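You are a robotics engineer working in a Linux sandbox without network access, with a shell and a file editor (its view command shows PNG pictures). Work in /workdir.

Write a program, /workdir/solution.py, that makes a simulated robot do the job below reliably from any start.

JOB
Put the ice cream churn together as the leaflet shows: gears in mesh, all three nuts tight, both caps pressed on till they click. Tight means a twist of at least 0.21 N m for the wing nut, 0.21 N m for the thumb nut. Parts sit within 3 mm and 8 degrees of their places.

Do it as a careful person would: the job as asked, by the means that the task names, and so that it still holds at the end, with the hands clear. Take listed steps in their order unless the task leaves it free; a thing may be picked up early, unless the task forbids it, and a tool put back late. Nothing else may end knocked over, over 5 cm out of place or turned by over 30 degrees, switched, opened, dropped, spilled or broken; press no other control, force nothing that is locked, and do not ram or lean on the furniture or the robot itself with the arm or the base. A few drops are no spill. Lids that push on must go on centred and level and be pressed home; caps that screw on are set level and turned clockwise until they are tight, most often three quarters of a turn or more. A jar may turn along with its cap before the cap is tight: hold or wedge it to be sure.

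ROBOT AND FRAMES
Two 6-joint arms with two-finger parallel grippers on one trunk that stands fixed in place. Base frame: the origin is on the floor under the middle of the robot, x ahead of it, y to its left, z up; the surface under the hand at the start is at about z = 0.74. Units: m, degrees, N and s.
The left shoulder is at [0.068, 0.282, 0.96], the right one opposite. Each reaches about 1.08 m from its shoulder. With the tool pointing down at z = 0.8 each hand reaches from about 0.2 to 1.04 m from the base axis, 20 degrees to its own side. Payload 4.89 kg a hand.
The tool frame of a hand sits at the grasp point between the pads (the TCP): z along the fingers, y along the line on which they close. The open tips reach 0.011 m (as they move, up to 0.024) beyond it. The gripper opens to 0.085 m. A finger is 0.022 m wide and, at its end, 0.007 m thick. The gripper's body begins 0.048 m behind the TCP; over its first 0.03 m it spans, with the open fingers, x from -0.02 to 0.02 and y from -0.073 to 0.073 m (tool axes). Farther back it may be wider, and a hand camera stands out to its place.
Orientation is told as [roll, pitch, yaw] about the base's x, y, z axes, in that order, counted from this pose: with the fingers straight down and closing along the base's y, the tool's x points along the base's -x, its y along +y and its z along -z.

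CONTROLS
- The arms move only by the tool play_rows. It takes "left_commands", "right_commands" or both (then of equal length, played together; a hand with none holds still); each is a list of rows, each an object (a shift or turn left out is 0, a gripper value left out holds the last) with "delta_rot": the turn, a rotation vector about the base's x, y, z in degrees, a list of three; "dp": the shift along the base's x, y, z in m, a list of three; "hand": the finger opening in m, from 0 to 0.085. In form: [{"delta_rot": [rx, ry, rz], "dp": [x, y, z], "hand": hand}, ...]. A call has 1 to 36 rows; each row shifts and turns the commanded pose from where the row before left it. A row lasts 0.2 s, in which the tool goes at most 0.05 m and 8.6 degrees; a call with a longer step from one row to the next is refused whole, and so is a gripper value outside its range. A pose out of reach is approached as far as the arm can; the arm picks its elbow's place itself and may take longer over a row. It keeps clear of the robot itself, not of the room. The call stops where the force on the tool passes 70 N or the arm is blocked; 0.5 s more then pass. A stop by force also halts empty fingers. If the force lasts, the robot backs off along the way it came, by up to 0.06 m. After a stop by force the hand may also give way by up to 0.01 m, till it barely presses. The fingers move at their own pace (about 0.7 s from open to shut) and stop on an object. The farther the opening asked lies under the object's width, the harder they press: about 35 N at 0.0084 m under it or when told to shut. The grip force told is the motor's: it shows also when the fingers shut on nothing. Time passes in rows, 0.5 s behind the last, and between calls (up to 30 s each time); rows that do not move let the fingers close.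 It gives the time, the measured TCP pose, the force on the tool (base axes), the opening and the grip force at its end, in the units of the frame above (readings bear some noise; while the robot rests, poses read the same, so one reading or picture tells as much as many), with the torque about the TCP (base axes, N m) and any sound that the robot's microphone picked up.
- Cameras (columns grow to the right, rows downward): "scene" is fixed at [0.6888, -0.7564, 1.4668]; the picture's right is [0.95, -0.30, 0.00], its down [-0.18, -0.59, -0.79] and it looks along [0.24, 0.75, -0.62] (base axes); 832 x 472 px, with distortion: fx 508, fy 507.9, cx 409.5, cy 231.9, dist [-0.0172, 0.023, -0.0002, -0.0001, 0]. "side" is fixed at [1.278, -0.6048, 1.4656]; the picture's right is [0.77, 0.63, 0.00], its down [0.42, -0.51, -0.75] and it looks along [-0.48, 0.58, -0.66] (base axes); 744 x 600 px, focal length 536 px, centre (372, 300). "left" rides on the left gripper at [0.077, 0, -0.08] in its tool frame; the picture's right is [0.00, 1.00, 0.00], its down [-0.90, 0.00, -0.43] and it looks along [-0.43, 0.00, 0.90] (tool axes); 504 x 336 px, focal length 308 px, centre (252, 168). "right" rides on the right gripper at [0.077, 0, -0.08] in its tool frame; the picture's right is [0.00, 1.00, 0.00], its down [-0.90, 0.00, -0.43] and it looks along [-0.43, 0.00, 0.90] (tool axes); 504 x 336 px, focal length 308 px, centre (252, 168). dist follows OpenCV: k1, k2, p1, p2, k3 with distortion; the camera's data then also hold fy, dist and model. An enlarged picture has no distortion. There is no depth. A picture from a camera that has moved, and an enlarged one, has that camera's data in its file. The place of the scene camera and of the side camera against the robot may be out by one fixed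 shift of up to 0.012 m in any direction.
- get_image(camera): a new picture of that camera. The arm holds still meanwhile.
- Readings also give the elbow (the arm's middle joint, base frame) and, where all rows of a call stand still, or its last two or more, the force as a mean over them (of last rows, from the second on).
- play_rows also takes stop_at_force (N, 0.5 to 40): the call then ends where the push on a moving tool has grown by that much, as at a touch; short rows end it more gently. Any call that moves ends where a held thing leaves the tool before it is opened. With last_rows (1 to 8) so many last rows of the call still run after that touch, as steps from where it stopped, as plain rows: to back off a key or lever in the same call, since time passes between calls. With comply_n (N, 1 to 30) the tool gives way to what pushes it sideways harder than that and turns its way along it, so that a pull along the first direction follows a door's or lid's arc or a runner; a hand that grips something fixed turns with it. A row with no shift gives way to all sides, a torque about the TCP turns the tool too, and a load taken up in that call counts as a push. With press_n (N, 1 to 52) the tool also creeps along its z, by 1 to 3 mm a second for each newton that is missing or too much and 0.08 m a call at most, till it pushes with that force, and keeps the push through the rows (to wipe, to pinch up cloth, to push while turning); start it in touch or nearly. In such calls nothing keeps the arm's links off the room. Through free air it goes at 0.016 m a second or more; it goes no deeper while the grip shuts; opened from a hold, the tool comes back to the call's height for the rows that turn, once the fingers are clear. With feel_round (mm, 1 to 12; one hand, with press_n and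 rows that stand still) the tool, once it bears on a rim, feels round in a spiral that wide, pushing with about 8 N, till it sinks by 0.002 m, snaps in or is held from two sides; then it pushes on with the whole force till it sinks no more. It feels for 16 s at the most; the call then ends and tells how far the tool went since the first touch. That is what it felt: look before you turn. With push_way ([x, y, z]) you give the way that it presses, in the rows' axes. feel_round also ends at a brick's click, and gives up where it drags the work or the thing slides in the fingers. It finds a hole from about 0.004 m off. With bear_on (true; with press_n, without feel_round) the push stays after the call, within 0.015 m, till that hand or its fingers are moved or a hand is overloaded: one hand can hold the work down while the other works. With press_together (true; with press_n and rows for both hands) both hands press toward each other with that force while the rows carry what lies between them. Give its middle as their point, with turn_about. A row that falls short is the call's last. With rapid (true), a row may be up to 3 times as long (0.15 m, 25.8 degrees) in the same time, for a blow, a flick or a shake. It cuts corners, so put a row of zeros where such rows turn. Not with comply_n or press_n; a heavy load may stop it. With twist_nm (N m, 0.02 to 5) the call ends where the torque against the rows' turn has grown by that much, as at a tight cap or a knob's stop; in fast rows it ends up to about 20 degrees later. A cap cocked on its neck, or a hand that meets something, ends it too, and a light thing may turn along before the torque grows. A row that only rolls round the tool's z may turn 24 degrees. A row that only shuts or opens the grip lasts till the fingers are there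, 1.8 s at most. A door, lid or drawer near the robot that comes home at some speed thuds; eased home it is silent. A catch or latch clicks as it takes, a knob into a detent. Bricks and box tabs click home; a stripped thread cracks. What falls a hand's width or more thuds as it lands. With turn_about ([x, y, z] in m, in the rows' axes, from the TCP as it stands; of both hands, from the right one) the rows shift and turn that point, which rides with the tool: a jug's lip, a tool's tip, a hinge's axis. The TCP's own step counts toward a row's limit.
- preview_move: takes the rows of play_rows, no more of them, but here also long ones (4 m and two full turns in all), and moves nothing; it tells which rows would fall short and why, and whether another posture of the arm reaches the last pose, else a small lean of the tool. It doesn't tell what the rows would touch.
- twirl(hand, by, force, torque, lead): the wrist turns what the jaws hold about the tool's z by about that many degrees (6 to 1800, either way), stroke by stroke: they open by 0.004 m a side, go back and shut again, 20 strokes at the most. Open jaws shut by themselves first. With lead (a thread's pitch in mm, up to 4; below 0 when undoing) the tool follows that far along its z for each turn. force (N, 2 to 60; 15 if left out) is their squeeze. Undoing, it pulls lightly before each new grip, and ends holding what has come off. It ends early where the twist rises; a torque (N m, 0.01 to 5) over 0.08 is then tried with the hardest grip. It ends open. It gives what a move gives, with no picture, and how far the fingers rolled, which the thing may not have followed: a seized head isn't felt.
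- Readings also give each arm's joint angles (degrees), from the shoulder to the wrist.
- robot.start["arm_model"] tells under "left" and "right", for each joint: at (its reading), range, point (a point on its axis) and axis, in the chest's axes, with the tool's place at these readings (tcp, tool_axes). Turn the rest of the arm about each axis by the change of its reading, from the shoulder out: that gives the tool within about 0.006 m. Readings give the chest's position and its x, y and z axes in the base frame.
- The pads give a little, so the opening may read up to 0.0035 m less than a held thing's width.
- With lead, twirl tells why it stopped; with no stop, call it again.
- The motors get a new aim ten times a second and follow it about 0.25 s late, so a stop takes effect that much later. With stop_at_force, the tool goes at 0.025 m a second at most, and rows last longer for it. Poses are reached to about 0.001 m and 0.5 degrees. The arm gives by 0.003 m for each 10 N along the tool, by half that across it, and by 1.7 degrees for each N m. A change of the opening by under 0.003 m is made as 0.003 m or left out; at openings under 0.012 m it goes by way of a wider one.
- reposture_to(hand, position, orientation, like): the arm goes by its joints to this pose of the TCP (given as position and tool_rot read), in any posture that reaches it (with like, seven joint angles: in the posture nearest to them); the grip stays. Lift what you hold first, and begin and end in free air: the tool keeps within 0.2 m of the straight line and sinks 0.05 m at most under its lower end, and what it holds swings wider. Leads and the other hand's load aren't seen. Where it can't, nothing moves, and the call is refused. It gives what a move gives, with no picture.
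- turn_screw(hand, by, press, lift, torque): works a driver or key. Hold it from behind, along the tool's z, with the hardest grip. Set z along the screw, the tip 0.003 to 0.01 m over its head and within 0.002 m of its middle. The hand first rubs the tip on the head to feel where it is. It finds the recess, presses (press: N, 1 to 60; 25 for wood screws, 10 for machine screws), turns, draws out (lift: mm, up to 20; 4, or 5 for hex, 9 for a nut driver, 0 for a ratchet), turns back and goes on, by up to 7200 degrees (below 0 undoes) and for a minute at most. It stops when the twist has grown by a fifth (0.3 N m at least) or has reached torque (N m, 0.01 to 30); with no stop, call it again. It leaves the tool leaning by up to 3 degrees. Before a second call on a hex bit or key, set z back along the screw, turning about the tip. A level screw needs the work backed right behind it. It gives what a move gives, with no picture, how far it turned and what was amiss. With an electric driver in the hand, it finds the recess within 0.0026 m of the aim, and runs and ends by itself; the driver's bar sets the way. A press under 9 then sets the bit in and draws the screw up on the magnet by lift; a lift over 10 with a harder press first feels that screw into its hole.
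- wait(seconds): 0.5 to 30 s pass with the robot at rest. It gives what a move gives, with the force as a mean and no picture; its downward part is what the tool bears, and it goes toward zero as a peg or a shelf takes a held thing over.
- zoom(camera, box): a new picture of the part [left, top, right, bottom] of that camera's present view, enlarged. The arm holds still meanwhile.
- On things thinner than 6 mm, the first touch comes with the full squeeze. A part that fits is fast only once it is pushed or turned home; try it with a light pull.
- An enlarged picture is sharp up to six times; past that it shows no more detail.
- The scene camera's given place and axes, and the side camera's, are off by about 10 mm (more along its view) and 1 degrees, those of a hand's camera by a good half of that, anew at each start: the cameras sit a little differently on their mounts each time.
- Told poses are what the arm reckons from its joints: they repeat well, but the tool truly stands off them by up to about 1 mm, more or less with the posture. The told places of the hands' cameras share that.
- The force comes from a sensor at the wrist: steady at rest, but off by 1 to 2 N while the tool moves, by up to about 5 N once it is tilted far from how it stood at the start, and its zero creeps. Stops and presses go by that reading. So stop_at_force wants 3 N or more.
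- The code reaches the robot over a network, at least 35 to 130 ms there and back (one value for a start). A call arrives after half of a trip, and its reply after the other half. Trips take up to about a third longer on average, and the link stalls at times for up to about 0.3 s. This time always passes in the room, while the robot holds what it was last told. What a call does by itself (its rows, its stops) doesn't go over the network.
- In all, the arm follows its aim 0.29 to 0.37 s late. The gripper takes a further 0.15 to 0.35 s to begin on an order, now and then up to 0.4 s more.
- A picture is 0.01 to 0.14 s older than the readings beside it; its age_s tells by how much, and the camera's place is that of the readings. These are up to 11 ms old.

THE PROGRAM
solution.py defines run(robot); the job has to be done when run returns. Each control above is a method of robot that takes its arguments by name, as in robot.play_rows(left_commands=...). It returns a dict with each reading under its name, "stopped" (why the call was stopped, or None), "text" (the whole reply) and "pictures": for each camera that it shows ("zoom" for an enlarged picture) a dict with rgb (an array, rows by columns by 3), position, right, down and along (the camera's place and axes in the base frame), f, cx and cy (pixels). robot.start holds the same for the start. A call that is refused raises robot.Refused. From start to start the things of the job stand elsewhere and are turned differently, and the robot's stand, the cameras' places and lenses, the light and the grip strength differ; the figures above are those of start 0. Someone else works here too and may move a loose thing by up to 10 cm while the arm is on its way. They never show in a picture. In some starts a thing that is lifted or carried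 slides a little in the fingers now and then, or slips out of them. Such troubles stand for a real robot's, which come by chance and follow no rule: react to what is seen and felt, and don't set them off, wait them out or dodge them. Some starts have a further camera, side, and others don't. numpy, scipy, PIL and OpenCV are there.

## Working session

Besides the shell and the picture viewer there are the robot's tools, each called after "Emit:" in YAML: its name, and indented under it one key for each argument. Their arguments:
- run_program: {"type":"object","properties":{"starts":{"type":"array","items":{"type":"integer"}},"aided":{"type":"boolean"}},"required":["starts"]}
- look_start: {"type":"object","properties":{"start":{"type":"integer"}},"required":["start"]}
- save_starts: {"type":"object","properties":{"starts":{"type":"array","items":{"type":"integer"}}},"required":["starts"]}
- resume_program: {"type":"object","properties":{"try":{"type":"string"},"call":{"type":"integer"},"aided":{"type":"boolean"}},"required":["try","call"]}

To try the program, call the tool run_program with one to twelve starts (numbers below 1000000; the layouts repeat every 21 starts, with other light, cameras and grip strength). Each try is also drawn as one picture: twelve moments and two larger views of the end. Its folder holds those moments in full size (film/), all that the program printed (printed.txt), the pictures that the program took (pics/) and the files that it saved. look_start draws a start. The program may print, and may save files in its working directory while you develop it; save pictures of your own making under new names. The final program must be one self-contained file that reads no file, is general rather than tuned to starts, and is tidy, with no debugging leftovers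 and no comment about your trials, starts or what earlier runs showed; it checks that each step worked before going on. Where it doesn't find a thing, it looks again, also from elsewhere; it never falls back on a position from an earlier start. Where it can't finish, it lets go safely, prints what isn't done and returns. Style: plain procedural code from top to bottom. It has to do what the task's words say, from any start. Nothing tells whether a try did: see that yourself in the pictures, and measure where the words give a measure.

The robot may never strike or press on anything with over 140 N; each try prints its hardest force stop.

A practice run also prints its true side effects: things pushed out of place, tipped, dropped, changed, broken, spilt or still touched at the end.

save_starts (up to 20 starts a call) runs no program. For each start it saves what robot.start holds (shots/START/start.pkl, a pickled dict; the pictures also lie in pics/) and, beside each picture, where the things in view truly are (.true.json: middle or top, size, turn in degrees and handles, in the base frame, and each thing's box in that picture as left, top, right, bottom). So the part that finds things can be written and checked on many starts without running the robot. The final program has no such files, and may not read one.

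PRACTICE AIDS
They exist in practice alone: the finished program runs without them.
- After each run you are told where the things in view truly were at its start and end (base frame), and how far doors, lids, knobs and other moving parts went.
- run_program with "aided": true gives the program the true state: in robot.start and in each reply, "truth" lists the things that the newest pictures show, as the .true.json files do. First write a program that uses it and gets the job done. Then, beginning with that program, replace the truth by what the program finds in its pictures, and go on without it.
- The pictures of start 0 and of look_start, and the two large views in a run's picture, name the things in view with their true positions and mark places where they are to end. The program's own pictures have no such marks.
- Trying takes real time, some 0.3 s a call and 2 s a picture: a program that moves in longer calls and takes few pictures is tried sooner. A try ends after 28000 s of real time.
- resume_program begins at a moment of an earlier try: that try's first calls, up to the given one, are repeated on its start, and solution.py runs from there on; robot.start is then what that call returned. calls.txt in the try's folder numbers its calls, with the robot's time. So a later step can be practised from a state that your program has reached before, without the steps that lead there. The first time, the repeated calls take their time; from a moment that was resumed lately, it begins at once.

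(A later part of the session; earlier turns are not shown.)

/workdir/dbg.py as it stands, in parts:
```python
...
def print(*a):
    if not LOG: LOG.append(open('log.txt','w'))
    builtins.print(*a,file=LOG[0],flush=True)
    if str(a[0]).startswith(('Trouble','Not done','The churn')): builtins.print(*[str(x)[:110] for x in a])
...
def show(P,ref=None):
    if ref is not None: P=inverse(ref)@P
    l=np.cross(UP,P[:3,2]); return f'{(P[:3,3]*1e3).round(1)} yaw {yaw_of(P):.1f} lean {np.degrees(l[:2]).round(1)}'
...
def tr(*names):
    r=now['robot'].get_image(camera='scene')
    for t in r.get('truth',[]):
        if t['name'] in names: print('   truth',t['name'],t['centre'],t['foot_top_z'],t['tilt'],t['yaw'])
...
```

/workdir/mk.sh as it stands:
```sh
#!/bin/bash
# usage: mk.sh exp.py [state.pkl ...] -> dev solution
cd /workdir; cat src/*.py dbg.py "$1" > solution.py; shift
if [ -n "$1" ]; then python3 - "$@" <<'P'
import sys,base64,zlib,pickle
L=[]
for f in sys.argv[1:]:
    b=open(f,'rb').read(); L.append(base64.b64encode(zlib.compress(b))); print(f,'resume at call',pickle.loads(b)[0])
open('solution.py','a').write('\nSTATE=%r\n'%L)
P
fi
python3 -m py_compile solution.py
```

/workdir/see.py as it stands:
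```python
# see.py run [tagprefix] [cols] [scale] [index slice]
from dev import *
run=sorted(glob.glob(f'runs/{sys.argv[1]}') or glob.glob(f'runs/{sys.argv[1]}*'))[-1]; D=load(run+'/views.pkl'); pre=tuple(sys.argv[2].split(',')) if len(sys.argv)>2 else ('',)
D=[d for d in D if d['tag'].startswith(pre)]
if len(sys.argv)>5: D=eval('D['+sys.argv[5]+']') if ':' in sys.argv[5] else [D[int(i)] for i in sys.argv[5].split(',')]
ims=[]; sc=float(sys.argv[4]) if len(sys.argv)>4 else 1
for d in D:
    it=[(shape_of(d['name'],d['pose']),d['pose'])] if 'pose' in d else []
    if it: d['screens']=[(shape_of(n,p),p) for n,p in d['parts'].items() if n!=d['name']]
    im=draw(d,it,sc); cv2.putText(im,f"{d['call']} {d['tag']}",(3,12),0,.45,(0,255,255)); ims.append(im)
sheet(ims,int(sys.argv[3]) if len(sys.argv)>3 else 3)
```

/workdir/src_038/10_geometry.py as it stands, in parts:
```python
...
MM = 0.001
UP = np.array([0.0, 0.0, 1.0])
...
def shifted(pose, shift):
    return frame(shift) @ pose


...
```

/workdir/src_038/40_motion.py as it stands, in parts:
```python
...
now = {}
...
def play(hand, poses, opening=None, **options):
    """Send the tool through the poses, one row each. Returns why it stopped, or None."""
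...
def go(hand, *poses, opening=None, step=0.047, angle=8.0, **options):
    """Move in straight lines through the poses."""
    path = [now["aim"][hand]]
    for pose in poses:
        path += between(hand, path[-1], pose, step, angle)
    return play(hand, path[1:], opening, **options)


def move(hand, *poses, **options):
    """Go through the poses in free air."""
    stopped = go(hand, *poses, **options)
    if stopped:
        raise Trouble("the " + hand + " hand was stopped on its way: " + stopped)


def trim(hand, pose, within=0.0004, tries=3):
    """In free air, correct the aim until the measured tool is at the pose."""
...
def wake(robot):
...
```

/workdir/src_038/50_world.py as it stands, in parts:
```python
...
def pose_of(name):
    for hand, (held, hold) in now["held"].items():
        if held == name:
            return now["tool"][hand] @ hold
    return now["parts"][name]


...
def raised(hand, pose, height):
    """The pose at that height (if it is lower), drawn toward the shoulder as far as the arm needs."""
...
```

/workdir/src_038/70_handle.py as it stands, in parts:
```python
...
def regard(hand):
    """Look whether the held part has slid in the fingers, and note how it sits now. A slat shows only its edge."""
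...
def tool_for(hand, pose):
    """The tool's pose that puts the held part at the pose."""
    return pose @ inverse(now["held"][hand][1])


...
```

```bash
cd /workdir; cut -c1-150 runs/041_start8/log.txt | grep -v 'stop_at_force\|truth churn\|slide\|TRUTH'
```

```text
touch (-1, -1) [-0.8 -1.3  4.9] yaw 0.1 lean [-0.2  0.1]
  #289 play_ {'press_n': 4} l 537.3 [0.7198, 0.0066, 0.905] [-0.1, 0.0, -15.6] F [0.0, -0.2, 1.2] T [0.0, -0.14, -0.02] op 0.028 44.6 
  after [-0.6 -1.4  4.7] yaw 0.1 lean [-0.3  0.1]
  #290 play_ {'press_n': 4} l 545.3 [0.7197, 0.007, 0.9049] [-0.1, 0.0, -15.6] F [-0.5, 0.4, 2.7] T [-0.05, -0.16, -0.02] op 0.028 44.6 
  after [-0.8 -1.   4.6] yaw 0.1 lean [-0.3  0.1]
  #291 play_ {'press_n': 4} l 553.3 [0.7202, 0.0075, 0.905] [-0.1, 0.0, -15.6] F [-1.0, 1.8, 2.4] T [-0.12, -0.14, -0.03] op 0.028 44.7 
  after [-0.4 -0.4  4.7] yaw 0.1 lean [-0.3  0.1]
   truth cream can [0.72, 0.009, 0.811] [0.752, 0.87] 0 -129.0
   truth dasher [0.72, 0.008, 0.843] [0.757, 0.928] 0 -91.0
   truth can lid [0.72, 0.007, 0.882] [0.869, 0.895] 1 -104.0
lifted [-0.8 -0.1 -1.8]
   truth cream can [0.72, 0.009, 0.811] [0.752, 0.87] 0 -129.0
touch (1.5, -0.5) [ 1.6 -0.3  4.7] yaw 0.1 lean [0.2 0. ]
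  #300 play_ {'press_n': 4} l 568.2 [0.7217, 0.0074, 0.9047] [0.1, -0.1, -15.7] F [-1.1, 1.9, 1.9] T [-0.22, -0.09, -0.06] op 0.028 44.8 
  after [1.1 0.1 4.4] yaw 0.0 lean [-0.1 -0. ]
  #301 play_ {'press_n': 4} l 576.2 [0.7219, 0.0079, 0.9006] [0.4, -0.1, -15.6] F [-0.8, -0.8, 2.1] T [0.24, -0.27, -0.07] op 0.028 44.8 
  after [1.2 0.8 0.3] yaw 0.1 lean [0.2 0. ]
   truth cream can [0.722, 0.008, 0.811] [0.752, 0.87] 0 -130.0
   truth dasher [0.722, 0.007, 0.842] [0.757, 0.928] 0 -92.0
   truth can lid [0.722, 0.008, 0.877] [0.864, 0.891] 2 -104.0
lifted [-0.4 -0.1 -5.4]
   truth cream can [0.722, 0.008, 0.839] [0.78, 0.898] 0 -130.0
  SLID lid [-0.  -0.2  0.9] yaw -0.0 lean [-0.1 -1.2]
touch (-1, 2) [-0.7  1.9  6.8] yaw 0.1 lean [-0.2  0.4]
  #310 play_ {'press_n': 4} l 591.0 [0.7202, 0.0096, 0.9006] [0.1, 1.5, -15.6] F [0.5, -0.4, -0.3] T [0.08, -0.11, -0.04] op 0.028 44.7 
  after [-1.9  1.6  1.3] yaw 0.1 lean [-0.2  0.4]
  #311 play_ {'press_n': 4} l 599.0 [0.7202, 0.0096, 0.9006] [0.1, 1.4, -15.7] F [2.0, -0.4, -0.3] T [0.13, 0.08, -0.05] op 0.028 44.9 
  after [-1.9  1.6  1.3] yaw 0.0 lean [-0.2  0.3]
  #312 play_ {'press_n': 4} l 607.0 [0.7202, 0.01, 0.9006] [0.0, 1.4, -15.7] F [1.1, -0.8, -0.7] T [0.06, -0.06, -0.05] op 0.028 44.9 
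  after [-2.   1.9  1.3] yaw 0.0 lean [-0.3  0.3]
   truth cream can [0.72, 0.01, 0.811] [0.752, 0.87] 0 -130.0
   truth dasher [0.72, 0.01, 0.843] [0.757, 0.928] 0 -92.0
   truth can lid [0.72, 0.01, 0.877] [0.864, 0.891] 2 -104.0
lifted [-0.9  0.4 -4.8]
   truth cream can [0.72, 0.01, 0.84] [0.78, 0.899] 0 -130.0
touch (2, 2) [1.8 1.9 8.2] yaw 0.1 lean [ 0.2 -0.3]
  #323 play_ {'press_n': 4} l 623.8 [0.7227, 0.0093, 0.9004] [0.4, 1.0, -15.7] F [-1.3, 0.7, -0.5] T [0.06, -0.17, -0.01] op 0.028 44.7 
  after [0.9 2.2 1.1] yaw 0.0 lean [ 0.1 -0.1]
  #324 play_ {'press_n': 4} l 631.8 [0.7229, 0.0092, 0.9002] [0.5, 1.0, -15.7] F [-0.2, -1.4, -1.2] T [0.1, -0.25, -0.03] op 0.028 44.7 
  after [1.1 2.2 0.9] yaw 0.0 lean [ 0.2 -0.1]
   truth cream can [0.723, 0.01, 0.811] [0.752, 0.87] 0 -130.0
   truth dasher [0.723, 0.01, 0.842] [0.757, 0.928] 0 -92.0
   truth can lid [0.723, 0.01, 0.877] [0.864, 0.89] 1 -104.0
lifted [-0.3 -0.7 -4.9]
   truth cream can [0.723, 0.01, 0.839] [0.78, 0.898] 0 -130.0
touch (0, -1) [ 0.1 -0.5  0.9] yaw 0.0 lean [ 0.3 -0.1]
   truth cream can [0.721, 0.008, 0.811] [0.752, 0.87] 0 -130.0
   truth dasher [0.721, 0.007, 0.843] [0.757, 0.928] 0 -92.0
   truth can lid [0.721, 0.007, 0.877] [0.864, 0.89] 1 -104.0
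lifted [-0.9 -0.2 -5.3]
   truth cream can [0.721, 0.007, 0.841] [0.782, 0.9] 0 -130.0
touch (-1, 0) [-0.7  0.1  0.9] yaw 0.0 lean [-0.1 -0.1]
   truth cream can [0.72, 0.008, 0.811] [0.752, 0.87] 0 -130.0
   truth dasher [0.721, 0.008, 0.842] [0.757, 0.928] 0 -92.0
   truth can lid [0.721, 0.008, 0.877] [0.864, 0.89] 1 -104.0
lifted [-0.2 -0.2 -5.5]
   truth cream can [0.721, 0.008, 0.841] [0.782, 0.9] 0 -130.0
touch (0, 0) [-0.2  0.1  0.6] yaw 0.0 lean [-0.1  0. ]
   truth cream can [0.721, 0.008, 0.811] [0.752, 0.87] 0 -130.0
   truth dasher [0.721, 0.008, 0.842] [0.757, 0.928] 0 -92.0
   truth can lid [0.721, 0.008, 0.877] [0.864, 0.89] 1 -104.0
lifted [-1.1 -0.4 -5.6]
   truth cream can [0.721, 0.008, 0.841] [0.782, 0.9] 0 -130.0
touch (1, -1) [ 0.5 -0.2  0.4] yaw 0.0 lean [0. 0.]
   truth cream can [0.721, 0.008, 0.811] [0.752, 0.87] 0 -130.0
   truth dasher [0.722, 0.007, 0.843] [0.757, 0.928] 0 -92.0
   truth can lid [0.722, 0.007, 0.877] [0.864, 0.89] 1 -104.0
lifted [-0.9 -0.1 -5. ]
   truth cream can [0.722, 0.007, 0.841] [0.782, 0.9] 0 -130.0
touch (-1.5, 0) [-0.8 -0.3  0.7] yaw 0.0 lean [ 0.1 -0.2]
   truth cream can [0.72, 0.008, 0.811] [0.752, 0.871] 0 -130.0
   truth dasher [0.72, 0.007, 0.843] [0.757, 0.928] 0 -92.0
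   truth can lid [0.72, 0.007, 0.877] [0.864, 0.89] 1 -104.0
lifted [-0.7 -0.3 -5.1]
   truth cream can [0.72, 0.008, 0.841] [0.782, 0.9] 0 -130.0
touch (0.5, 2.5) [0.  2.4 0.5] yaw 0.0 lean [ 0.1 -0.2]
   truth cream can [0.722, 0.01, 0.811] [0.752, 0.87] 0 -130.0
   truth dasher [0.722, 0.01, 0.842] [0.757, 0.928] 0 -92.0
   truth can lid [0.722, 0.01, 0.877] [0.864, 0.889] 1 -104.0
lifted [-0.8 -0.1 -5.3]
   truth cream can [0.722, 0.011, 0.841] [0.782, 0.9] 0 -130.0
```

```bash
cd /workdir; cat > e.py <<'E'
def run(robot):
    wake(robot); h='left'; goal=now['goal']
    for k,d in enumerate([(-1.5,-1.5),(2.5,2.5),(-1,-1),(2,-0.5),(-1,2),(-0.6,-0.6),(1.4,-0.2),(-0.6,1.6),(-0.3,-0.2),(0,0),(0.3,0.6)]):
        p=tool_for(h,shifted(goal,np.array([*d,9])*MM)); move(h,raised(h,now['aim'][h],p[2,3]),p); trim(h,p,0.0003)
        go(h,shifted(p,-0.014*UP),stop_at_force=4); print('touch',d,show(pose_of('lid'),goal))
        play(h,[now['aim'][h]]*10,press_n=20)
        print('  after',show(pose_of('lid'),goal))
        tr('cream can','can lid')
        move(h,shifted(now['tool'][h],0.02*UP),step=0.005); play(h,[now['aim'][h]]*3); print('lifted',now['force'][h]); regard(h)
        if now['force'][h][2]<-3.8: break
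E
./mk.sh e.py runs/039_start8/state_near.pkl
```

```text
runs/039_start8/state_near.pkl resume at call 284
```

Emit:
resume_program:
  try: "039_start8"
  call: 284
  aided: true

```text
start 8: the program ran to its end; ended at 589 s after 55 calls; force stops 0; side effects: churn lid is still touched; picture: runs/042_start8/film.png
truly, at the start (base frame, m): churn tub middle [0.915, 0.022, 0.826], turned -81.0 degrees; cream can middle [0.925, 0.237, 0.799], turned -99.0 degrees; dasher middle [0.932, 0.392, 0.84], turned -81.0 degrees; scraper slat middle [0.868, 0.408, 0.793], turned -81.0 degrees; scraper slat middle [0.876, 0.358, 0.793], turned -81.0 degrees; can lid middle [0.767, 0.25, 0.752], turned -89.0 degrees; gear frame middle [0.694, -0.034, 0.761], turned -86.0 degrees; large gear middle [0.947, -0.196, 0.749], turned -87.0 degrees; small gear middle [0.971, -0.277, 0.768], turned -64.0 degrees; crank arm middle [0.852, -0.23, 0.768], turned -108.0 degrees; crank grip middle [0.962, -0.372, 0.758], turned -109.0 degrees; wing nut middle [0.758, 0.363, 0.75], turned -110.0 degrees; wing nut middle [0.716, 0.356, 0.75], turned -110.0 degrees; shaft cap middle [0.725, -0.201, 0.747], turned -93.0 degrees; thumb nut middle [0.767, -0.178, 0.748], turned -82.0 degrees; grip cap middle [0.829, -0.31, 0.747], turned -122.0 degrees
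truly, at the end (base frame, m): churn tub middle [0.721, 0.009, 0.826], turned -90.0 degrees; cream can middle [0.722, 0.007, 0.817], turned -127.0 degrees; dasher middle [0.721, 0.007, 0.849], turned -88.0 degrees; scraper slat middle [0.721, 0.038, 0.821], turned -88.0 degrees; scraper slat middle [0.723, -0.026, 0.822], turned -88.0 degrees; can lid middle [0.72, 0.007, 0.89], turned -104.0 degrees; gear frame middle [0.662, -0.376, 0.761], turned 90.0 degrees; large gear middle [0.947, -0.196, 0.749], turned -87.0 degrees; small gear middle [0.971, -0.277, 0.768], turned -64.0 degrees; crank arm middle [0.852, -0.23, 0.768], turned -108.0 degrees; crank grip middle [0.962, -0.372, 0.758], turned -109.0 degrees; wing nut middle [0.758, 0.363, 0.75], turned -110.0 degrees; wing nut middle [0.716, 0.356, 0.75], turned -110.0 degrees; shaft cap middle [0.725, -0.201, 0.747], turned -93.0 degrees; thumb nut middle [0.767, -0.178, 0.748], turned -82.0 degrees; grip cap middle [0.829, -0.31, 0.747], turned -122.0 degrees
```

```bash
cd /workdir; cut -c1-150 runs/042_start8/log.txt | grep -v 'stop_at_force\|truth churn\|slide\|TRUTH'
```

```text
touch (-1.5, -1.5) [-1.2 -2.2  5.1] yaw 0.1 lean [-0.2  0.1]
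  #289 play_ {'press_n': 20} l 532.1 [0.7192, 0.006, 0.9051] [-0.3, -0.2, -15.6] F [-3.0, 2.2, 18.1] T [-0.12, 0.01, -0.03] op 0.028 44.4 
  after [-0.9 -2.2  4.8] yaw 0.1 lean [-0.5 -0.1]
   truth cream can [0.721, 0.008, 0.811] [0.752, 0.87] 0 -129.0
   truth can lid [0.719, 0.006, 0.882] [0.868, 0.895] 1 -104.0
lifted [ 0.4  0.  -2.4]
  SLID lid [-0.4 -0.2  0.8] yaw 0.0 lean [-0.1  0.7]
touch (2.5, 2.5) [2.2 2.9 5.6] yaw 0.1 lean [-0.1 -0.1]
  #298 play_ {'press_n': 20} l 542.7 [0.7234, 0.0098, 0.9047] [0.3, -1.2, -15.6] F [-5.4, 1.7, 19.8] T [0.19, -0.16, -0.05] op 0.028 44.8 
  after [2.4 2.7 5.3] yaw 0.1 lean [-0.  -0.4]
   truth cream can [0.721, 0.008, 0.811] [0.752, 0.87] 0 -129.0
   truth can lid [0.724, 0.01, 0.882] [0.869, 0.895] 1 -104.0
lifted [-0.4 -0.7 -2. ]
touch (-1, -1) [-0.3 -2.1  5.5] yaw -0.2 lean [-0.2  0.1]
  #308 play_ {'press_n': 20} l 554.0 [0.7198, 0.0062, 0.9046] [-0.3, -1.0, -16.0] F [-2.5, 3.1, 18.5] T [-0.12, 0.18, -0.04] op 0.028 44.3 
  after [-0.2 -2.1  5.2] yaw -0.3 lean [-0.6 -0.2]
   truth cream can [0.721, 0.008, 0.811] [0.752, 0.87] 0 -129.0
   truth can lid [0.72, 0.006, 0.882] [0.869, 0.895] 1 -105.0
lifted [-1.1  0.  -2.2]
touch (2, -0.5) [1.9 0.9 5.4] yaw 0.0 lean [0.1 0. ]
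  #318 play_ {'press_n': 20} l 565.5 [0.7222, 0.0077, 0.9036] [0.4, -1.0, -15.7] F [-6.9, 2.9, 19.2] T [0.17, -0.01, -0.01] op 0.028 44.8 
  after [1.7 0.5 4.2] yaw 0.0 lean [ 0.1 -0.2]
   truth cream can [0.721, 0.008, 0.811] [0.752, 0.87] 0 -129.0
   truth can lid [0.723, 0.008, 0.881] [0.866, 0.897] 4 -104.0
lifted [-0.5 -0.5 -2.2]
  SLID lid [0.4 0.3 1. ] yaw -0.0 lean [ 0.1 -2.8]
touch (-1, 2) [-1.3  1.6  6.1] yaw 0.0 lean [0.2 0.2]
  #328 play_ {'press_n': 20} l 576.8 [0.7219, 0.0078, 0.9014] [0.9, 1.7, -15.7] F [-0.2, -1.8, 15.8] T [0.27, -0.29, -0.07] op 0.028 45.2 
  after [0.2 1.1 3. ] yaw 0.0 lean [ 0.7 -0.3]
   truth cream can [0.721, 0.008, 0.811] [0.752, 0.87] 0 -128.0
   truth can lid [0.721, 0.009, 0.879] [0.863, 0.896] 4 -104.0
lifted [-0.4  0.1 -2.2]
  SLID lid [-0.8  0.1  0.2] yaw 0.0 lean [0.1 3.7]
touch (-0.6, -0.6) [-0.3 -1.3  5.8] yaw 0.0 lean [0.2 0.1]
  #335 play_ {'press_n': 20} l 585.2 [0.7197, 0.0065, 0.9038] [0.0, -2.0, -15.7] F [-4.5, 1.0, 18.8] T [-0.05, 0.11, 0.0] op 0.028 45.0 
  after [-0.2 -1.2  5.5] yaw 0.0 lean [-0.1 -0.2]
   truth cream can [0.72, 0.009, 0.811] [0.752, 0.87] 0 -128.0
   truth can lid [0.72, 0.006, 0.882] [0.87, 0.894] 0 -104.0
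lifted [-1.   0.8 -4.4]
```

```bash
cd /workdir; tail -12 runs/042_start8/log.txt | cut -c1-200; tail -8 runs/042_start8/calls.txt | cut -c1-250; python3 see.py 042_start8 slide 3 1 -3:
```

```text
  #332 slide lid 0.83 [-0.15  0.06  0.11] [-0.05  3.16  0.  ] op 0.028
  SLID lid [-0.8  0.1  0.2] yaw 0.0 lean [0.1 3.7]
   TRUTH regard lid off [-0.   0.  -0.8] tilt 4 yaw -104.0 est [720.4   9.3 879. ] yaw -15.8 lean [1.7 3.1]
  #334 play_ {'stop_at_force': 4} l 582.3 [0.7197, 0.0062, 0.9041] [0.3, -1.7, -15.7] F [-0.1, -0.6, -1.0] T [0.04, -0.1, -0.01] op 0.028 45.0 the force
touch (-0.6, -0.6) [-0.3 -1.3  5.8] yaw 0.0 lean [0.2 0.1]
  #335 play_ {'press_n': 20} l 585.2 [0.7197, 0.0065, 0.9038] [0.0, -2.0, -15.7] F [-4.5, 1.0, 18.8] T [-0.05, 0.11, 0.0] op 0.028 45.0 
  after [-0.2 -1.2  5.5] yaw 0.0 lean [-0.1 -0.2]
   truth cream can [0.72, 0.009, 0.811] [0.752, 0.87] 0 -128.0
   truth can lid [0.72, 0.006, 0.882] [0.87, 0.894] 0 -104.0
lifted [-1.   0.8 -4.4]
  #339 slide lid 0.84 [0.18 0.   0.03] [ 0.07 -0.08 -0.  ] op 0.028
   TRUTH regard lid off [-0.4 -0.1 -1.2] tilt 0 yaw -104.0 est [720.5   7.2 879.4] yaw -15.9 lean [ 0.4 -0.3]
332 580.1 s zoom
333 581.1 s play_rows
334 582.3 s play_rows
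335 585.2 s play_rows
336 585.3 s get_image
337 587.1 s play_rows
338 588.5 s play_rows
339 588.5 s zoom
```

View /workdir/v/a.png

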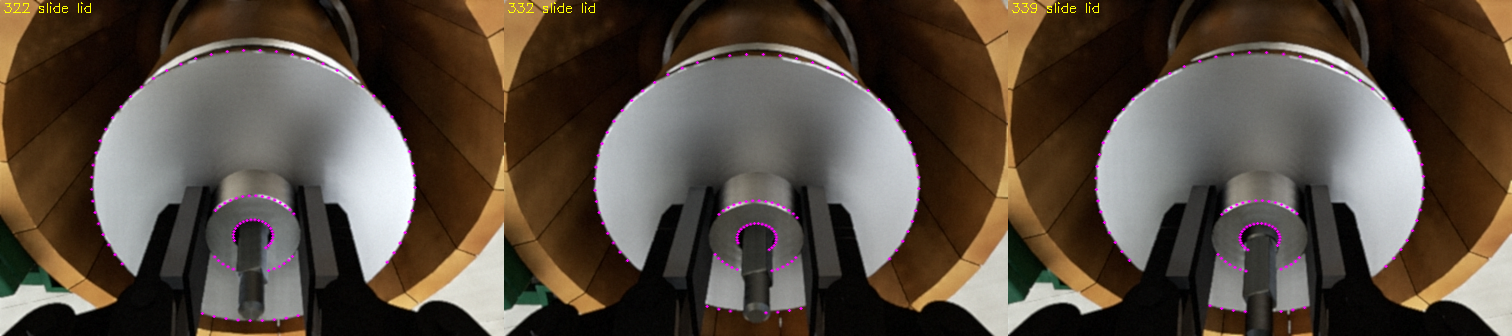

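```bash
cd /workdir; python3 - <<'E'
import glob,re,collections
D=collections.defaultdict(list)
for f in sorted(glob.glob('runs/03[78]_start*/log.txt')):
    for l in open(f):
        m=re.match(r'  pecked (.*?) \[(.*?)\].*calls (\d+)',l)
        if m: D[m[1].rstrip(' 12')].append((int(m[3]),float(m[2].split()[2])))
for k,v in D.items(): print(k,' '.join(f'{c}'+(f'({z:.0f})' if z>2 else '') for c,z in v))
E
grep -n 'Trouble' runs/038_start10/log.txt runs/038_start5/log.txt | cut -c1-140; grep -n 'dasher' runs/038_start10/log.txt | cut -c1-140 | sed -n 1,30p
```

```text
can 4 4 3 2 3 4 3 3 2 2 3 3 2 4 2 2
dasher 2 4 2 4 4 3 4 4 2 9(3) 4 4 4 2 4 2
slat 3 3 2 68(2) 4 4 8 3 4 2 4 4 3 5 3 4 3 2 8 7 3 3 4 3 8 4 4 68(15) 70(9) 6 4
lid 21 3 14 22 2 5 15 4 16(3) 2 23 21 4 24(2) 67(4) 65(45) 67(43)
frame 4 4 4 19 27 10 4 4 4 4 4 8 4
wing nut 7 4 8 5 3 2 24 15 4 8 6 4 4 15(2) 8 2 4 4 4 8 3 4 3 3 3 4
large gear 4 8 4 3 4 3 3 3 2 4 4 4 3
small gear 7 4 2 2 4 2 4 31 2 4 4 3 8
shaft cap 3 4 4 8 16 4 4 4 4 4 4 4 4
crank 8 4 4 4 7 8 3 4 3 4 8 4 3
thumb nut 4 2 4 4 4 4 4 4 12(3) 4 3 4
grip 4 2 4 3 4 2 2 2 3 2 2 4
grip cap 4 3 2 18 4 8 4 2 2 4 8 4
runs/038_start10/log.txt:10:Trouble: the frame is not where it was
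runs/038_start5/log.txt:32:Trouble: the frame has slipped out of the fingers
runs/038_start5/log.txt:34:Trouble: the right hand was stopped on its way: stopped in row 1 (right hand): the held thing left the tool; the 
runs/038_start5/log.txt:87:Trouble: the left hand was stopped on its way: stopped in row 3 (left hand): the held thing left the tool; the co
runs/038_start5/log.txt:88:Trouble: the can has slipped out of the fingers
runs/038_start5/log.txt:168:Trouble: the left hand was stopped on its way: stopped in row 21 (left hand): the held thing left the tool; the 
runs/038_start5/log.txt:169:Trouble: the slat 2 has slipped out of the fingers
runs/038_start5/log.txt:204:Trouble: the slat 2 can't be found
runs/038_start5/log.txt:239:Trouble: the slat 2 can't be found
runs/038_start5/log.txt:274:Trouble: the slat 2 can't be found
runs/038_start5/log.txt:310:Trouble: there is no room to take the slat 2
runs/038_start5/log.txt:345:Trouble: the slat 2 can't be found
runs/038_start5/log.txt:380:Trouble: the slat 2 can't be found
runs/038_start5/log.txt:415:Trouble: the slat 2 can't be found
13:   truth dasher [0.943, 0.372, 0.84] 0 -97.0
78:  #250 settle2 dasher 0.89 [943.5 372.  754.9] yaw -97.0 lean [0. 0.] moved [ 1.1  0.9 -0.1] 0.2
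79:  #252 settle1 dasher 0.91 [943.7 371.6 754.9] yaw -97.0 lean [0. 0.] moved [ 0.3 -0.3  0. ] 0.0
80:  #259 slide dasher 0.96 [-0.14  0.07  0.16] [0.07 0.11 0.03] op 0.0099
81:   TRUTH take dasher off [-0.3 -0.3  0.5] tilt 0 yaw -97.0 est [943.3 372.3 754.9] yaw -97.0 lean [0. 0.]
82:  #260 took dasher left tilt 0 roll 13 op 0.0099 N 33.6
83:  #262 slide dasher 0.61 [-0.99  0.09  0.36] [ 0.   -0.48 -0.02] op 0.0099
84:  #262 slide dasher 0.59 [1.5  0.09 1.84] [0.04 0.44 0.01] op 0.0099
85:  #262 slide dasher 0.47 [0.26 0.09 3.93] [-0.01  0.74  0.03] op 0.0099
86:  #262 slide dasher 0.43 [-1.43  0.02  7.19] [-0.    0.89  0.07] op 0.0099
87:  #262 slide dasher 0.67 [-2.03  0.06  0.7 ] [-0.02  0.08 -0.06] op 0.0099
88:  #262 slide dasher 0.60 [-3.53 -0.02  2.33] [ 0.02  0.65 -0.06] op 0.0099
89:  #262 slide dasher 0.53 [-3.72  0.02  0.28] [ 0.    3.48 -0.13] op 0.0099
90:  #262 slide dasher 0.60 [4.52 0.09 1.35] [ 0.03 -3.66  0.01] op 0.0099
91:  #262 slide dasher 0.56 [3.61 0.06 0.23] [ 0.05 -0.9  -0.01] op 0.0099
92:  SLID dasher [-0.2  1.9 -0.5] yaw 0.1 lean [0.  0.1]
93:   TRUTH regard dasher off [-1.8  0.  -1.1] tilt 0 yaw -86.0 est [721.    8.1 885.4] yaw -89.9 lean [ 0.1 -0.1]
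95:  pecked dasher [0.1 1.1 0.7] yaw -0.1 lean [0.2 0.1] calls 2
96:  #272 settle3 dasher 0.90 [717.9   7.9 757.2] yaw -85.8 lean [-0.1 -0. ] moved [-0.7 -0.3  0.7] 4.4
97:  fitted dasher [ 0.5 -2.2 17.4] yaw 4.3 lean [0. 0.]
98:   TRUTH fitted dasher off [ 0.1  0.1 -0.8] tilt 0 yaw -86.0 est [717.9   7.9 757.2] yaw -85.8 lean [0. 0.]
99:CHECK dasher call 272 t 534.1 real 968
100:  #278 settle3 dasher 0.91 [717.8   8.  757.1] yaw -85.8 lean [0. 0.] moved [-0.   0.1 -0. ] -0.0
113:  #311 settle3 dasher 0.90 [718.1   8.  757.2] yaw -83.7 lean [0. 0.] moved [0.3 0.  0. ] 2.1
126:  #341 settle3 dasher 0.84 [718.3   7.8 756.9] yaw -83.7 lean [0. 0.] moved [ 0.2 -0.2 -0.3] 0.0
187:  #644 settle3 dasher 0.75 [717.8   7.7 756.5] yaw -83.7 lean [0. 0.] moved [ 0.1  0.1 -0.4] 0.0
233:  #737 settle3 dasher 0.83 [718.    7.6 756.3] yaw -83.7 lean [0. 0.] moved [ 0.8 -0.1 -0.2] 0.0
```

```bash
cd /workdir; sed -n 122,175p runs/038_start8/log.txt | grep -v 'spot\|truth ' | cut -c1-220; sed -n 160,215p runs/038_start5/log.txt | cut -c1-200
```

```text
Trouble: the lid does not sit in its place
  #377 settle3 lid 0.85 [720.6   8.6 867.9] yaw -15.8 lean [2.4 1. ] moved [-0.3  0.4  2.3] 0.0
  #381 settle2 lid 0.59 [720.8   7.8 867.7] yaw -15.8 lean [0. 0.] moved [ 0.2 -0.9 -0.2] 0.0
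  #383 settle1 lid 0.65 [721.2   8.1 867.7] yaw -15.8 lean [0. 0.] moved [0.3 0.3 0. ] 0.0
  #390 slide lid 0.61 [-0.02  0.02  0.4 ] [-0.04  1.16  0.  ] op 0.028
   TRUTH take lid off [ 0.2 -0.4 -1.6] tilt 3 yaw -104.0 est [720.8   8.4 867.7] yaw -15.8 lean [-0.  0.]
  #391 took lid left tilt 0 roll -6 op 0.028 N 44.1
  #392 NEWS play_rows ['stops so far: 1, the hardest at 70 N']
  #392 play_ {} l 671.1 [0.8452, 0.1707, 0.9174] [-1.7, 0.9, -5.4] F [-5.4, -1.9, 1.8] T [0.03, 0.19, 0.02] op 0.0277 44.7 the force on the tool passed its limit at 70 N (the readings are from after the stop); the
Trouble: the left hand was stopped on its way: stopped in row 11 (left hand): the force on the tool passed its limit at 70 N (the readings are from after the stop); the commanded pose is now the measured one
  #393 NEWS play_rows ['stops so far: 1, the hardest at 70 N']
  #394 NEWS play_rows ['stops so far: 1, the hardest at 70 N']
  #395 slide lid 0.74 [ 1.58  0.1  -0.63] [-0.09  1.84  0.  ] op 0.0277
  SLID lid [-1.8  0.1  1. ] yaw -0.0 lean [0.1 0.7]
   TRUTH regard lid off [-0.8  0.3  0. ] tilt 1 yaw -98.0 est [720.7   7.8 892.1] yaw -15.9 lean [0.  0.3]
  #396 NEWS play_rows ['stops so far: 1, the hardest at 70 N']
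  #397 NEWS play_rows ['stops so far: 1, the hardest at 70 N']
  #398 NEWS play_rows ['stops so far: 1, the hardest at 70 N']
  #399 NEWS play_rows ['stops so far: 1, the hardest at 70 N']
  #400 NEWS play_rows ['stops so far: 1, the hardest at 70 N']
  #401 NEWS play_rows ['heard: thud', 'stops so far: 1, the hardest at 70 N']
  #402 NEWS play_rows ['stops so far: 1, the hardest at 70 N']
  #403 NEWS play_rows ['stops so far: 1, the hardest at 70 N']
  #405 NEWS play_rows ['stops so far: 1, the hardest at 70 N']
  #407 NEWS play_rows ['stops so far: 1, the hardest at 70 N']
  #409 NEWS play_rows ['stops so far: 1, the hardest at 70 N']
  #411 NEWS play_rows ['stops so far: 1, the hardest at 70 N']
  #413 NEWS play_rows ['stops so far: 1, the hardest at 70 N']
  #415 NEWS play_rows ['stops so far: 1, the hardest at 70 N']
  #416 NEWS play_rows ['stops so far: 1, the hardest at 70 N']
  #418 NEWS play_rows ['stops so far: 1, the hardest at 70 N']
  #420 NEWS play_rows ['stops so far: 1, the hardest at 70 N']
  #422 NEWS play_rows ['stops so far: 1, the hardest at 70 N']
  #424 NEWS play_rows ['stops so far: 1, the hardest at 70 N']
  #426 NEWS play_rows ['stops so far: 1, the hardest at 70 N']
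CHECK slat 1 call 351 t 675.8 real 1231
  #357 settle3 dasher 0.89 [721.    9.9 758.2] yaw -89.1 lean [0. 0.] moved [-0.   0.2  0.5] 0.4
  #361 settle2 slat 2 0.58 [897.6 415.9 748.4] yaw -110.1 lean [0. 0.] moved [-1.5  0.9  0.1] -0.2
  #363 settle1 slat 2 0.82 [897.4 415.6 748.4] yaw -110.1 lean [0. 0.] moved [-0.1 -0.3  0. ] 0.0
  #368 slide slat 2 0.83 [-0.04  0.03 -0.07] [-0.01 -0.16  0.01] op 0.0061
   TRUTH take slat 2 off [-0.2  0.1 -0.4] tilt 0 yaw -110.0 est [897.2 415.9 748.4] yaw -110.3 lean [0. 0.]
  #369 took slat 2 left tilt 0 roll -61 op 0.0061 N 39.8
  #370 play_ {} l 708.0 [0.7969, 0.2029, 0.9054] [0.4, -0.2, -75.2] F [-0.9, -1.3, 0.1] T [0.19, -0.13, -0.03] op 0.0 33.2 the held thing left the tool; the commanded pose is now the measured one
Trouble: the left hand was stopped on its way: stopped in row 21 (left hand): the held thing left the tool; the commanded pose is now the measured one
Trouble: the slat 2 has slipped out of the fingers
   truth churn tub [0.721, 0.01, 0.826] 0 -89.0
   truth cream can [0.722, 0.01, 0.811] 0 -103.0
   truth dasher [0.721, 0.01, 0.842] 0 -89.0
   truth scraper slat [0.824, 0.271, 0.795] 0 124.0
   truth scraper slat [0.722, -0.022, 0.815] 0 90.0
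   truth can lid [0.814, 0.243, 0.752] 0 -90.0
   truth gear frame [0.659, -0.325, 0.761] 0 90.0
   truth large gear [0.947, -0.184, 0.749] 0 -95.0
   truth small gear [0.937, -0.264, 0.768] 0 -79.0
   truth crank arm [0.853, -0.211, 0.768] 0 -105.0
   truth crank grip [0.93, -0.346, 0.758] 0 -78.0
   truth wing nut [0.735, 0.277, 0.75] 0 -95.0
   truth wing nut [0.694, 0.342, 0.75] 0 -69.0
   truth shaft cap [0.872, -0.286, 0.747] 0 -114.0
   truth thumb nut [0.759, -0.2, 0.748] 0 -118.0
   truth grip cap [0.733, -0.294, 0.747] 0 -91.0
  spot tub 2 0.72 [721, 9, 91]
  spot frame 2 0.89 [659, -326, 90]
  spot stand 2 0.85 [918, 382, -110]
  spot lid 2 0.82 [815, 243, 0]
  spot crank 2 0.8 [861, -182, -105]
  spot small gear 2 0.77 [937, -264, 19]
  spot large gear 2 0.84 [947, -185, 70]
  spot shaft cap 2 0.85 [873, -286, 0]
  spot grip cap 2 0.76 [734, -295, 0]
  spot grip 2 0.81 [931, -347, 0]
  spot thumb nut 2 0.86 [760, -201, 0]
  spot wing nut 1 2 0.78 [695, 342, 111]
  spot wing nut 2 2 0.78 [735, 277, 85]
  guesses slat 2 [(968, 346, 743, 90), (914, 366, 743, 90), (891, 360, 743, 90), (597, 415, 747, 90), (851, 395, 771, 90)] 79s
  #409 lie slat 2 0.00 [963. 356. 743.] lean 90 from [968. 346. 743.] 90 1s
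  #415 lie slat 2 0.00 [914. 366. 743.] lean 90 from [914. 366. 743.] 90 1s
  #421 lie slat 2 0.00 [899. 370. 743.] lean 90 from [891. 360. 743.] 90 1s
  #427 lie slat 2 0.17 [576. 413. 747.] lean 90 from [597. 415. 747.] 90 3s
Trouble: the slat 2 can't be found
   truth churn tub [0.721, 0.01, 0.826] 0 -89.0
   truth cream can [0.722, 0.01, 0.811] 0 -103.0
   truth dasher [0.721, 0.01, 0.842] 0 -89.0
   truth scraper slat [0.824, 0.271, 0.795] 0 124.0
   truth scraper slat [0.722, -0.022, 0.815] 0 90.0
   truth can lid [0.814, 0.243, 0.752] 0 -90.0
   truth gear frame [0.659, -0.325, 0.761] 0 90.0
   truth large gear [0.947, -0.184, 0.749] 0 -95.0
   truth small gear [0.937, -0.264, 0.768] 0 -79.0
   truth crank arm [0.853, -0.211, 0.768] 0 -105.0
   truth crank grip [0.93, -0.346, 0.758] 0 -78.0
```

```bash
cd /workdir; cat t18.py; cat src/35_detect.py
```

```text
# replay the first take_stock on stored survey views
from dev import *
import resource
from t10 import restore
for r in sys.argv[1:]:
    run=sorted(glob.glob(f'runs/{r}*'))[-1]
    D=[d for d in pickle.load(open(run+'/views.pkl','rb')) if d['tag']=='survey'][:8]; D=[thaw(d) for d in D]
    n,st=pickle.load(open(f'{run}/state_found.pkl','rb')); now.update(st); old=dict(st['parts']); now['lost']=set(); now['refuted']=[]; now['stowed']={'dasher','slat 1','slat 2'}; now['seat']=np.zeros(3)
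    now['views']=D; now['parts']={k:old[k] for k in ('tub','frame')}
    t=time.time(); out=[]
    for name in LOOSE[2:]:
        s,p=locate(name)
        e=min(gap(p[:3,3],old[o][:3,3]) for o in old if kind_of(o)==kind_of(name)) if p is not None else 9
        out.append(f'{name} {s:.2f}'+(f' WRONG{e*1e3:.0f}' if e>.008 else ''))
        put_in_place(name,old[name] if e>.008 else p)
    print(r,'; '.join(out),f'{time.time()-t:.0f}s',resource.getrusage(resource.RUSAGE_SELF).ru_maxrss//1024,'MB',flush=True)


# ---------------------------------------------------------------- finding parts in wide pictures

# colour: ranges of hue (degrees), saturation and brightness, against the table's white
COLOURS = {
    "wood": (22, 48, 0.18, 0.9, 0.25, 2.0), "green": (110, 195, 0.28, 1.0, 0.06, 0.65),
    "red": (-15, 9, 0.5, 1.0, 0.14, 2.0), "gold": (33, 56, 0.48, 1.0, 0.25, 1.3),
    "brown": (9, 26, 0.36, 0.9, 0.15, 0.68), "black": (-90, 270, 0.0, 0.6, 0.0, 0.3),
    "dark": (-90, 270, 0.0, 1.0, 0.0, 0.6), "cream": (28, 75, 0.04, 0.35, 0.55, 2.0),
    "pale": (-90, 270, 0.0, 0.32, 0.4, 3.0), "steel": (-90, 270, 0.0, 0.28, 0.25, 3.0),
}


def colour_map(view, colour):
    """Which pixels have the colour; "busy" stands for any colour close to a clear edge."""
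    maps = view.setdefault("maps", {})
    if colour == "busy" and colour not in maps:
        maps[colour] = cv2.dilate((edge_maps(view, 1).max(0) > 153).astype(np.uint8), np.ones((9, 9), np.uint8))
    if "hsv" not in maps:
        pixels = view["rgb"][::4, ::4].reshape(-1, 3).astype(np.float32) + 1
        greyness = pixels.min(1) / pixels.max(1)
        pale = pixels[greyness >= min(0.62, np.percentile(greyness, 80))]
        white = np.median(pale[pale.sum(1) >= np.median(pale.sum(1))], 0)
        maps["hsv"] = cv2.cvtColor(cv2.GaussianBlur(view["rgb"] / white, (0, 0), 0.6), cv2.COLOR_RGB2HSV)
        maps["hsv"][..., 0] = wrap(maps["hsv"][..., 0] - 90) + 90
    if colour not in maps:
        ranges = np.array(COLOURS[colour])
        mask = ((maps["hsv"] >= ranges[::2]) & (maps["hsv"] <= ranges[1::2])).all(2)
        maps[colour] = cv2.dilate(mask.astype(np.uint8), np.ones((2, 2), np.uint8))
    return maps[colour]


def known_mask(view, things):
    """The pixels that the things, a list of (shape, pose), cover."""
    mask = np.zeros(view["size"][::-1], np.uint8)
    for shape, pose in things:
        for item in (item for item in shape if item[0] in ("box", "round")):
            pixels = np.clip(project(view, apply(pose, skin([item], 0.012))), -2e4, 2e4).astype(np.int32)
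            cv2.fillConvexPoly(mask, cv2.convexHull(pixels), 1)
    return cv2.dilate(mask, np.ones((9, 9), np.uint8))


def colour_hits(views, colour, points):
    """For each point, in how many views it has the colour and in how many it shows at all."""
    hits = np.zeros((len(points), 2), np.float32)
    for view in views:
        pixels, within = (part[0] for part in shifted_pixels(view, points, np.zeros((1, 3))))
        cells = pixels[:, 1], pixels[:, 0]
        hits[:, 0] += colour_map(view, colour)[cells] * within * (1 - 0.4 * view["known"][cells] if "known" in view else 1)
        hits[:, 1] += within
    return hits


def colour_share(views, shape, pose, grid, plans):
    """For the pose moved to each point of a level grid, how well its patches have their colours (0 to 1)."""
    step, size, sums = grid[0, 1, 0] - grid[0, 0, 0], grid.shape[1::-1], {}
    for points, colour in patches(shape, pose):
        for x, y, z in apply(pose, points) - pose[:3, 3]:
            key = (colour, round(z / 0.002))
            if key not in plans:
                plans[key] = colour_hits(views, colour, grid.reshape(-1, 3) + z * UP).reshape(*grid.shape[:2], 2)
            moved = cv2.warpAffine(plans[key], np.array([[1, 0, -x / step], [0, 1, -y / step]]), size)
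            sums[colour] = sums.get(colour, 0) + moved
    return np.prod([total[..., 0] / (total[..., 1] + 0.5) for total in sums.values()], 0).ravel() ** (1 / len(sums))


def likeness(views, shape, pose, left_out=None):
    """How well the shape's patches have their colours at the pose (0 to 1)."""
    sums = {}
    for points, colour in patches(shape, pose):
        if colour != left_out:
            sums[colour] = sums.get(colour, 0) + colour_hits(views, colour, apply(pose, points)).sum(0)
    return np.prod([hits / (count + 0.5) for hits, count in sums.values()]) ** (1 / max(1, len(sums)))


def calm(views, shape, pose):
    """1 where the bench around the shape is mostly bare, less amid a tangle of edges such as the leaflet's drawings."""
    body = apply(pose, outline(shape, np.ones(3))[0])
    middle = np.append(body.mean(0)[:2], body[:, 2].min())
    radius = np.linalg.norm((body - middle)[:, :2], axis=1).max() + 0.015
    busy, seen = colour_hits(views, "busy", middle + dots(radius, 0, count=24)).sum(0)
    return 1 - 0.7 * max(0.0, busy / (seen + 1) - 0.35)


def candidates(views, shape, symmetry, pose, half, others, count):
    """The likeliest places of the shape, as (score, pose), best first.

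    The pose is shifted by up to half (x and y) and turned about the upright; others are the
    (shape, pose) of the things whose places are taken."""
    extent = extent_of(shape, pose)
    step = max(0.003, extent / 25)
    turn = np.clip(np.degrees(1.5 * step / extent), 4, 20)
    grid = np.stack(np.meshgrid(span(half[0] + extent, step), span(half[1] + extent, step), 0.0), -1)[:, :, 0]
    shifts = grid.reshape(-1, 3)
    allowed = (np.abs(shifts[:, :2]) <= np.array(half) + step).all(1)
    for other, place in others:
        near = np.flatnonzero(np.hypot(*(shifts + pose[:3, 3] - place[:3, 3])[:, :2].T) < extent_of(other, place) + 0.02)
        feet = shifts[near] + pose[:3, 3] + 0.003 * UP
        allowed[near] &= depth_outside(other, apply(inverse(place), feet)) > 0.002
    plans, likely = {}, []
    trials = [turned(pose, (0, 0, yaw)) for yaw in (np.arange(0, symmetry, turn) if symmetry else [0.0])]
    shares = [colour_share(views, shape, trial, grid + pose[:3, 3], plans) * allowed for trial in trials]
    least = max(0.3, 0.7 * np.max(shares) * (extent > 0.04 and symmetry > 0))
    for trial, share in zip(trials, shares):
        cells = np.argsort(-share)[:max(500, int(2e5 / len(trials) ** 1.5))]
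        cells = cells[share[cells] > least]
        if len(cells):
            total, shown = 0, 0.3 * len(outline(shape, np.ones(3))[0])
            for view in views:
                reach = max(2, int(round(step * view["f"] / (view["camera"][2, 3] - pose[2, 3] + 0.03))))
                evidence, points = scan(view, shape, trial, shifts[cells], reach)
                total, shown = total + evidence, shown + points
            score = total / shown * np.sqrt(share[cells])
            likely += [(score[i], shifted(trial, shifts[cells[i]])) for i in np.argsort(-score)[:150]]
    picked = []
    for _, trial in sorted(likely, key=lambda entry: -entry[0]):
        if len(picked) < count and all(gap(trial[:3, 3], other[:3, 3]) > max(0.015, extent / 3) for other in picked):
            picked.append(trial)
    results = []
    for trial in picked:
        showing = sorted(views, key=lambda view: -visible_edges(view, shape, trial)[3].sum())[:3]
        trial, _ = search(showing, shape, trial, 1.5 * step, 2 * turn * bool(symmetry), reach=2)
        trial, support = refine(showing, shape, trial, (0.003, 0.003, 0, 0, 0, 4 * bool(symmetry)), spreads=(2, 1.5, 1.2))
        seen = sum(visible_edges(view, shape, trial)[3].mean() for view in showing)
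        results.append((support * np.sqrt(likeness(showing, shape, trial) * seen / (seen + 0.25)), trial))
    return sorted(results, key=lambda entry: -entry[0])
```

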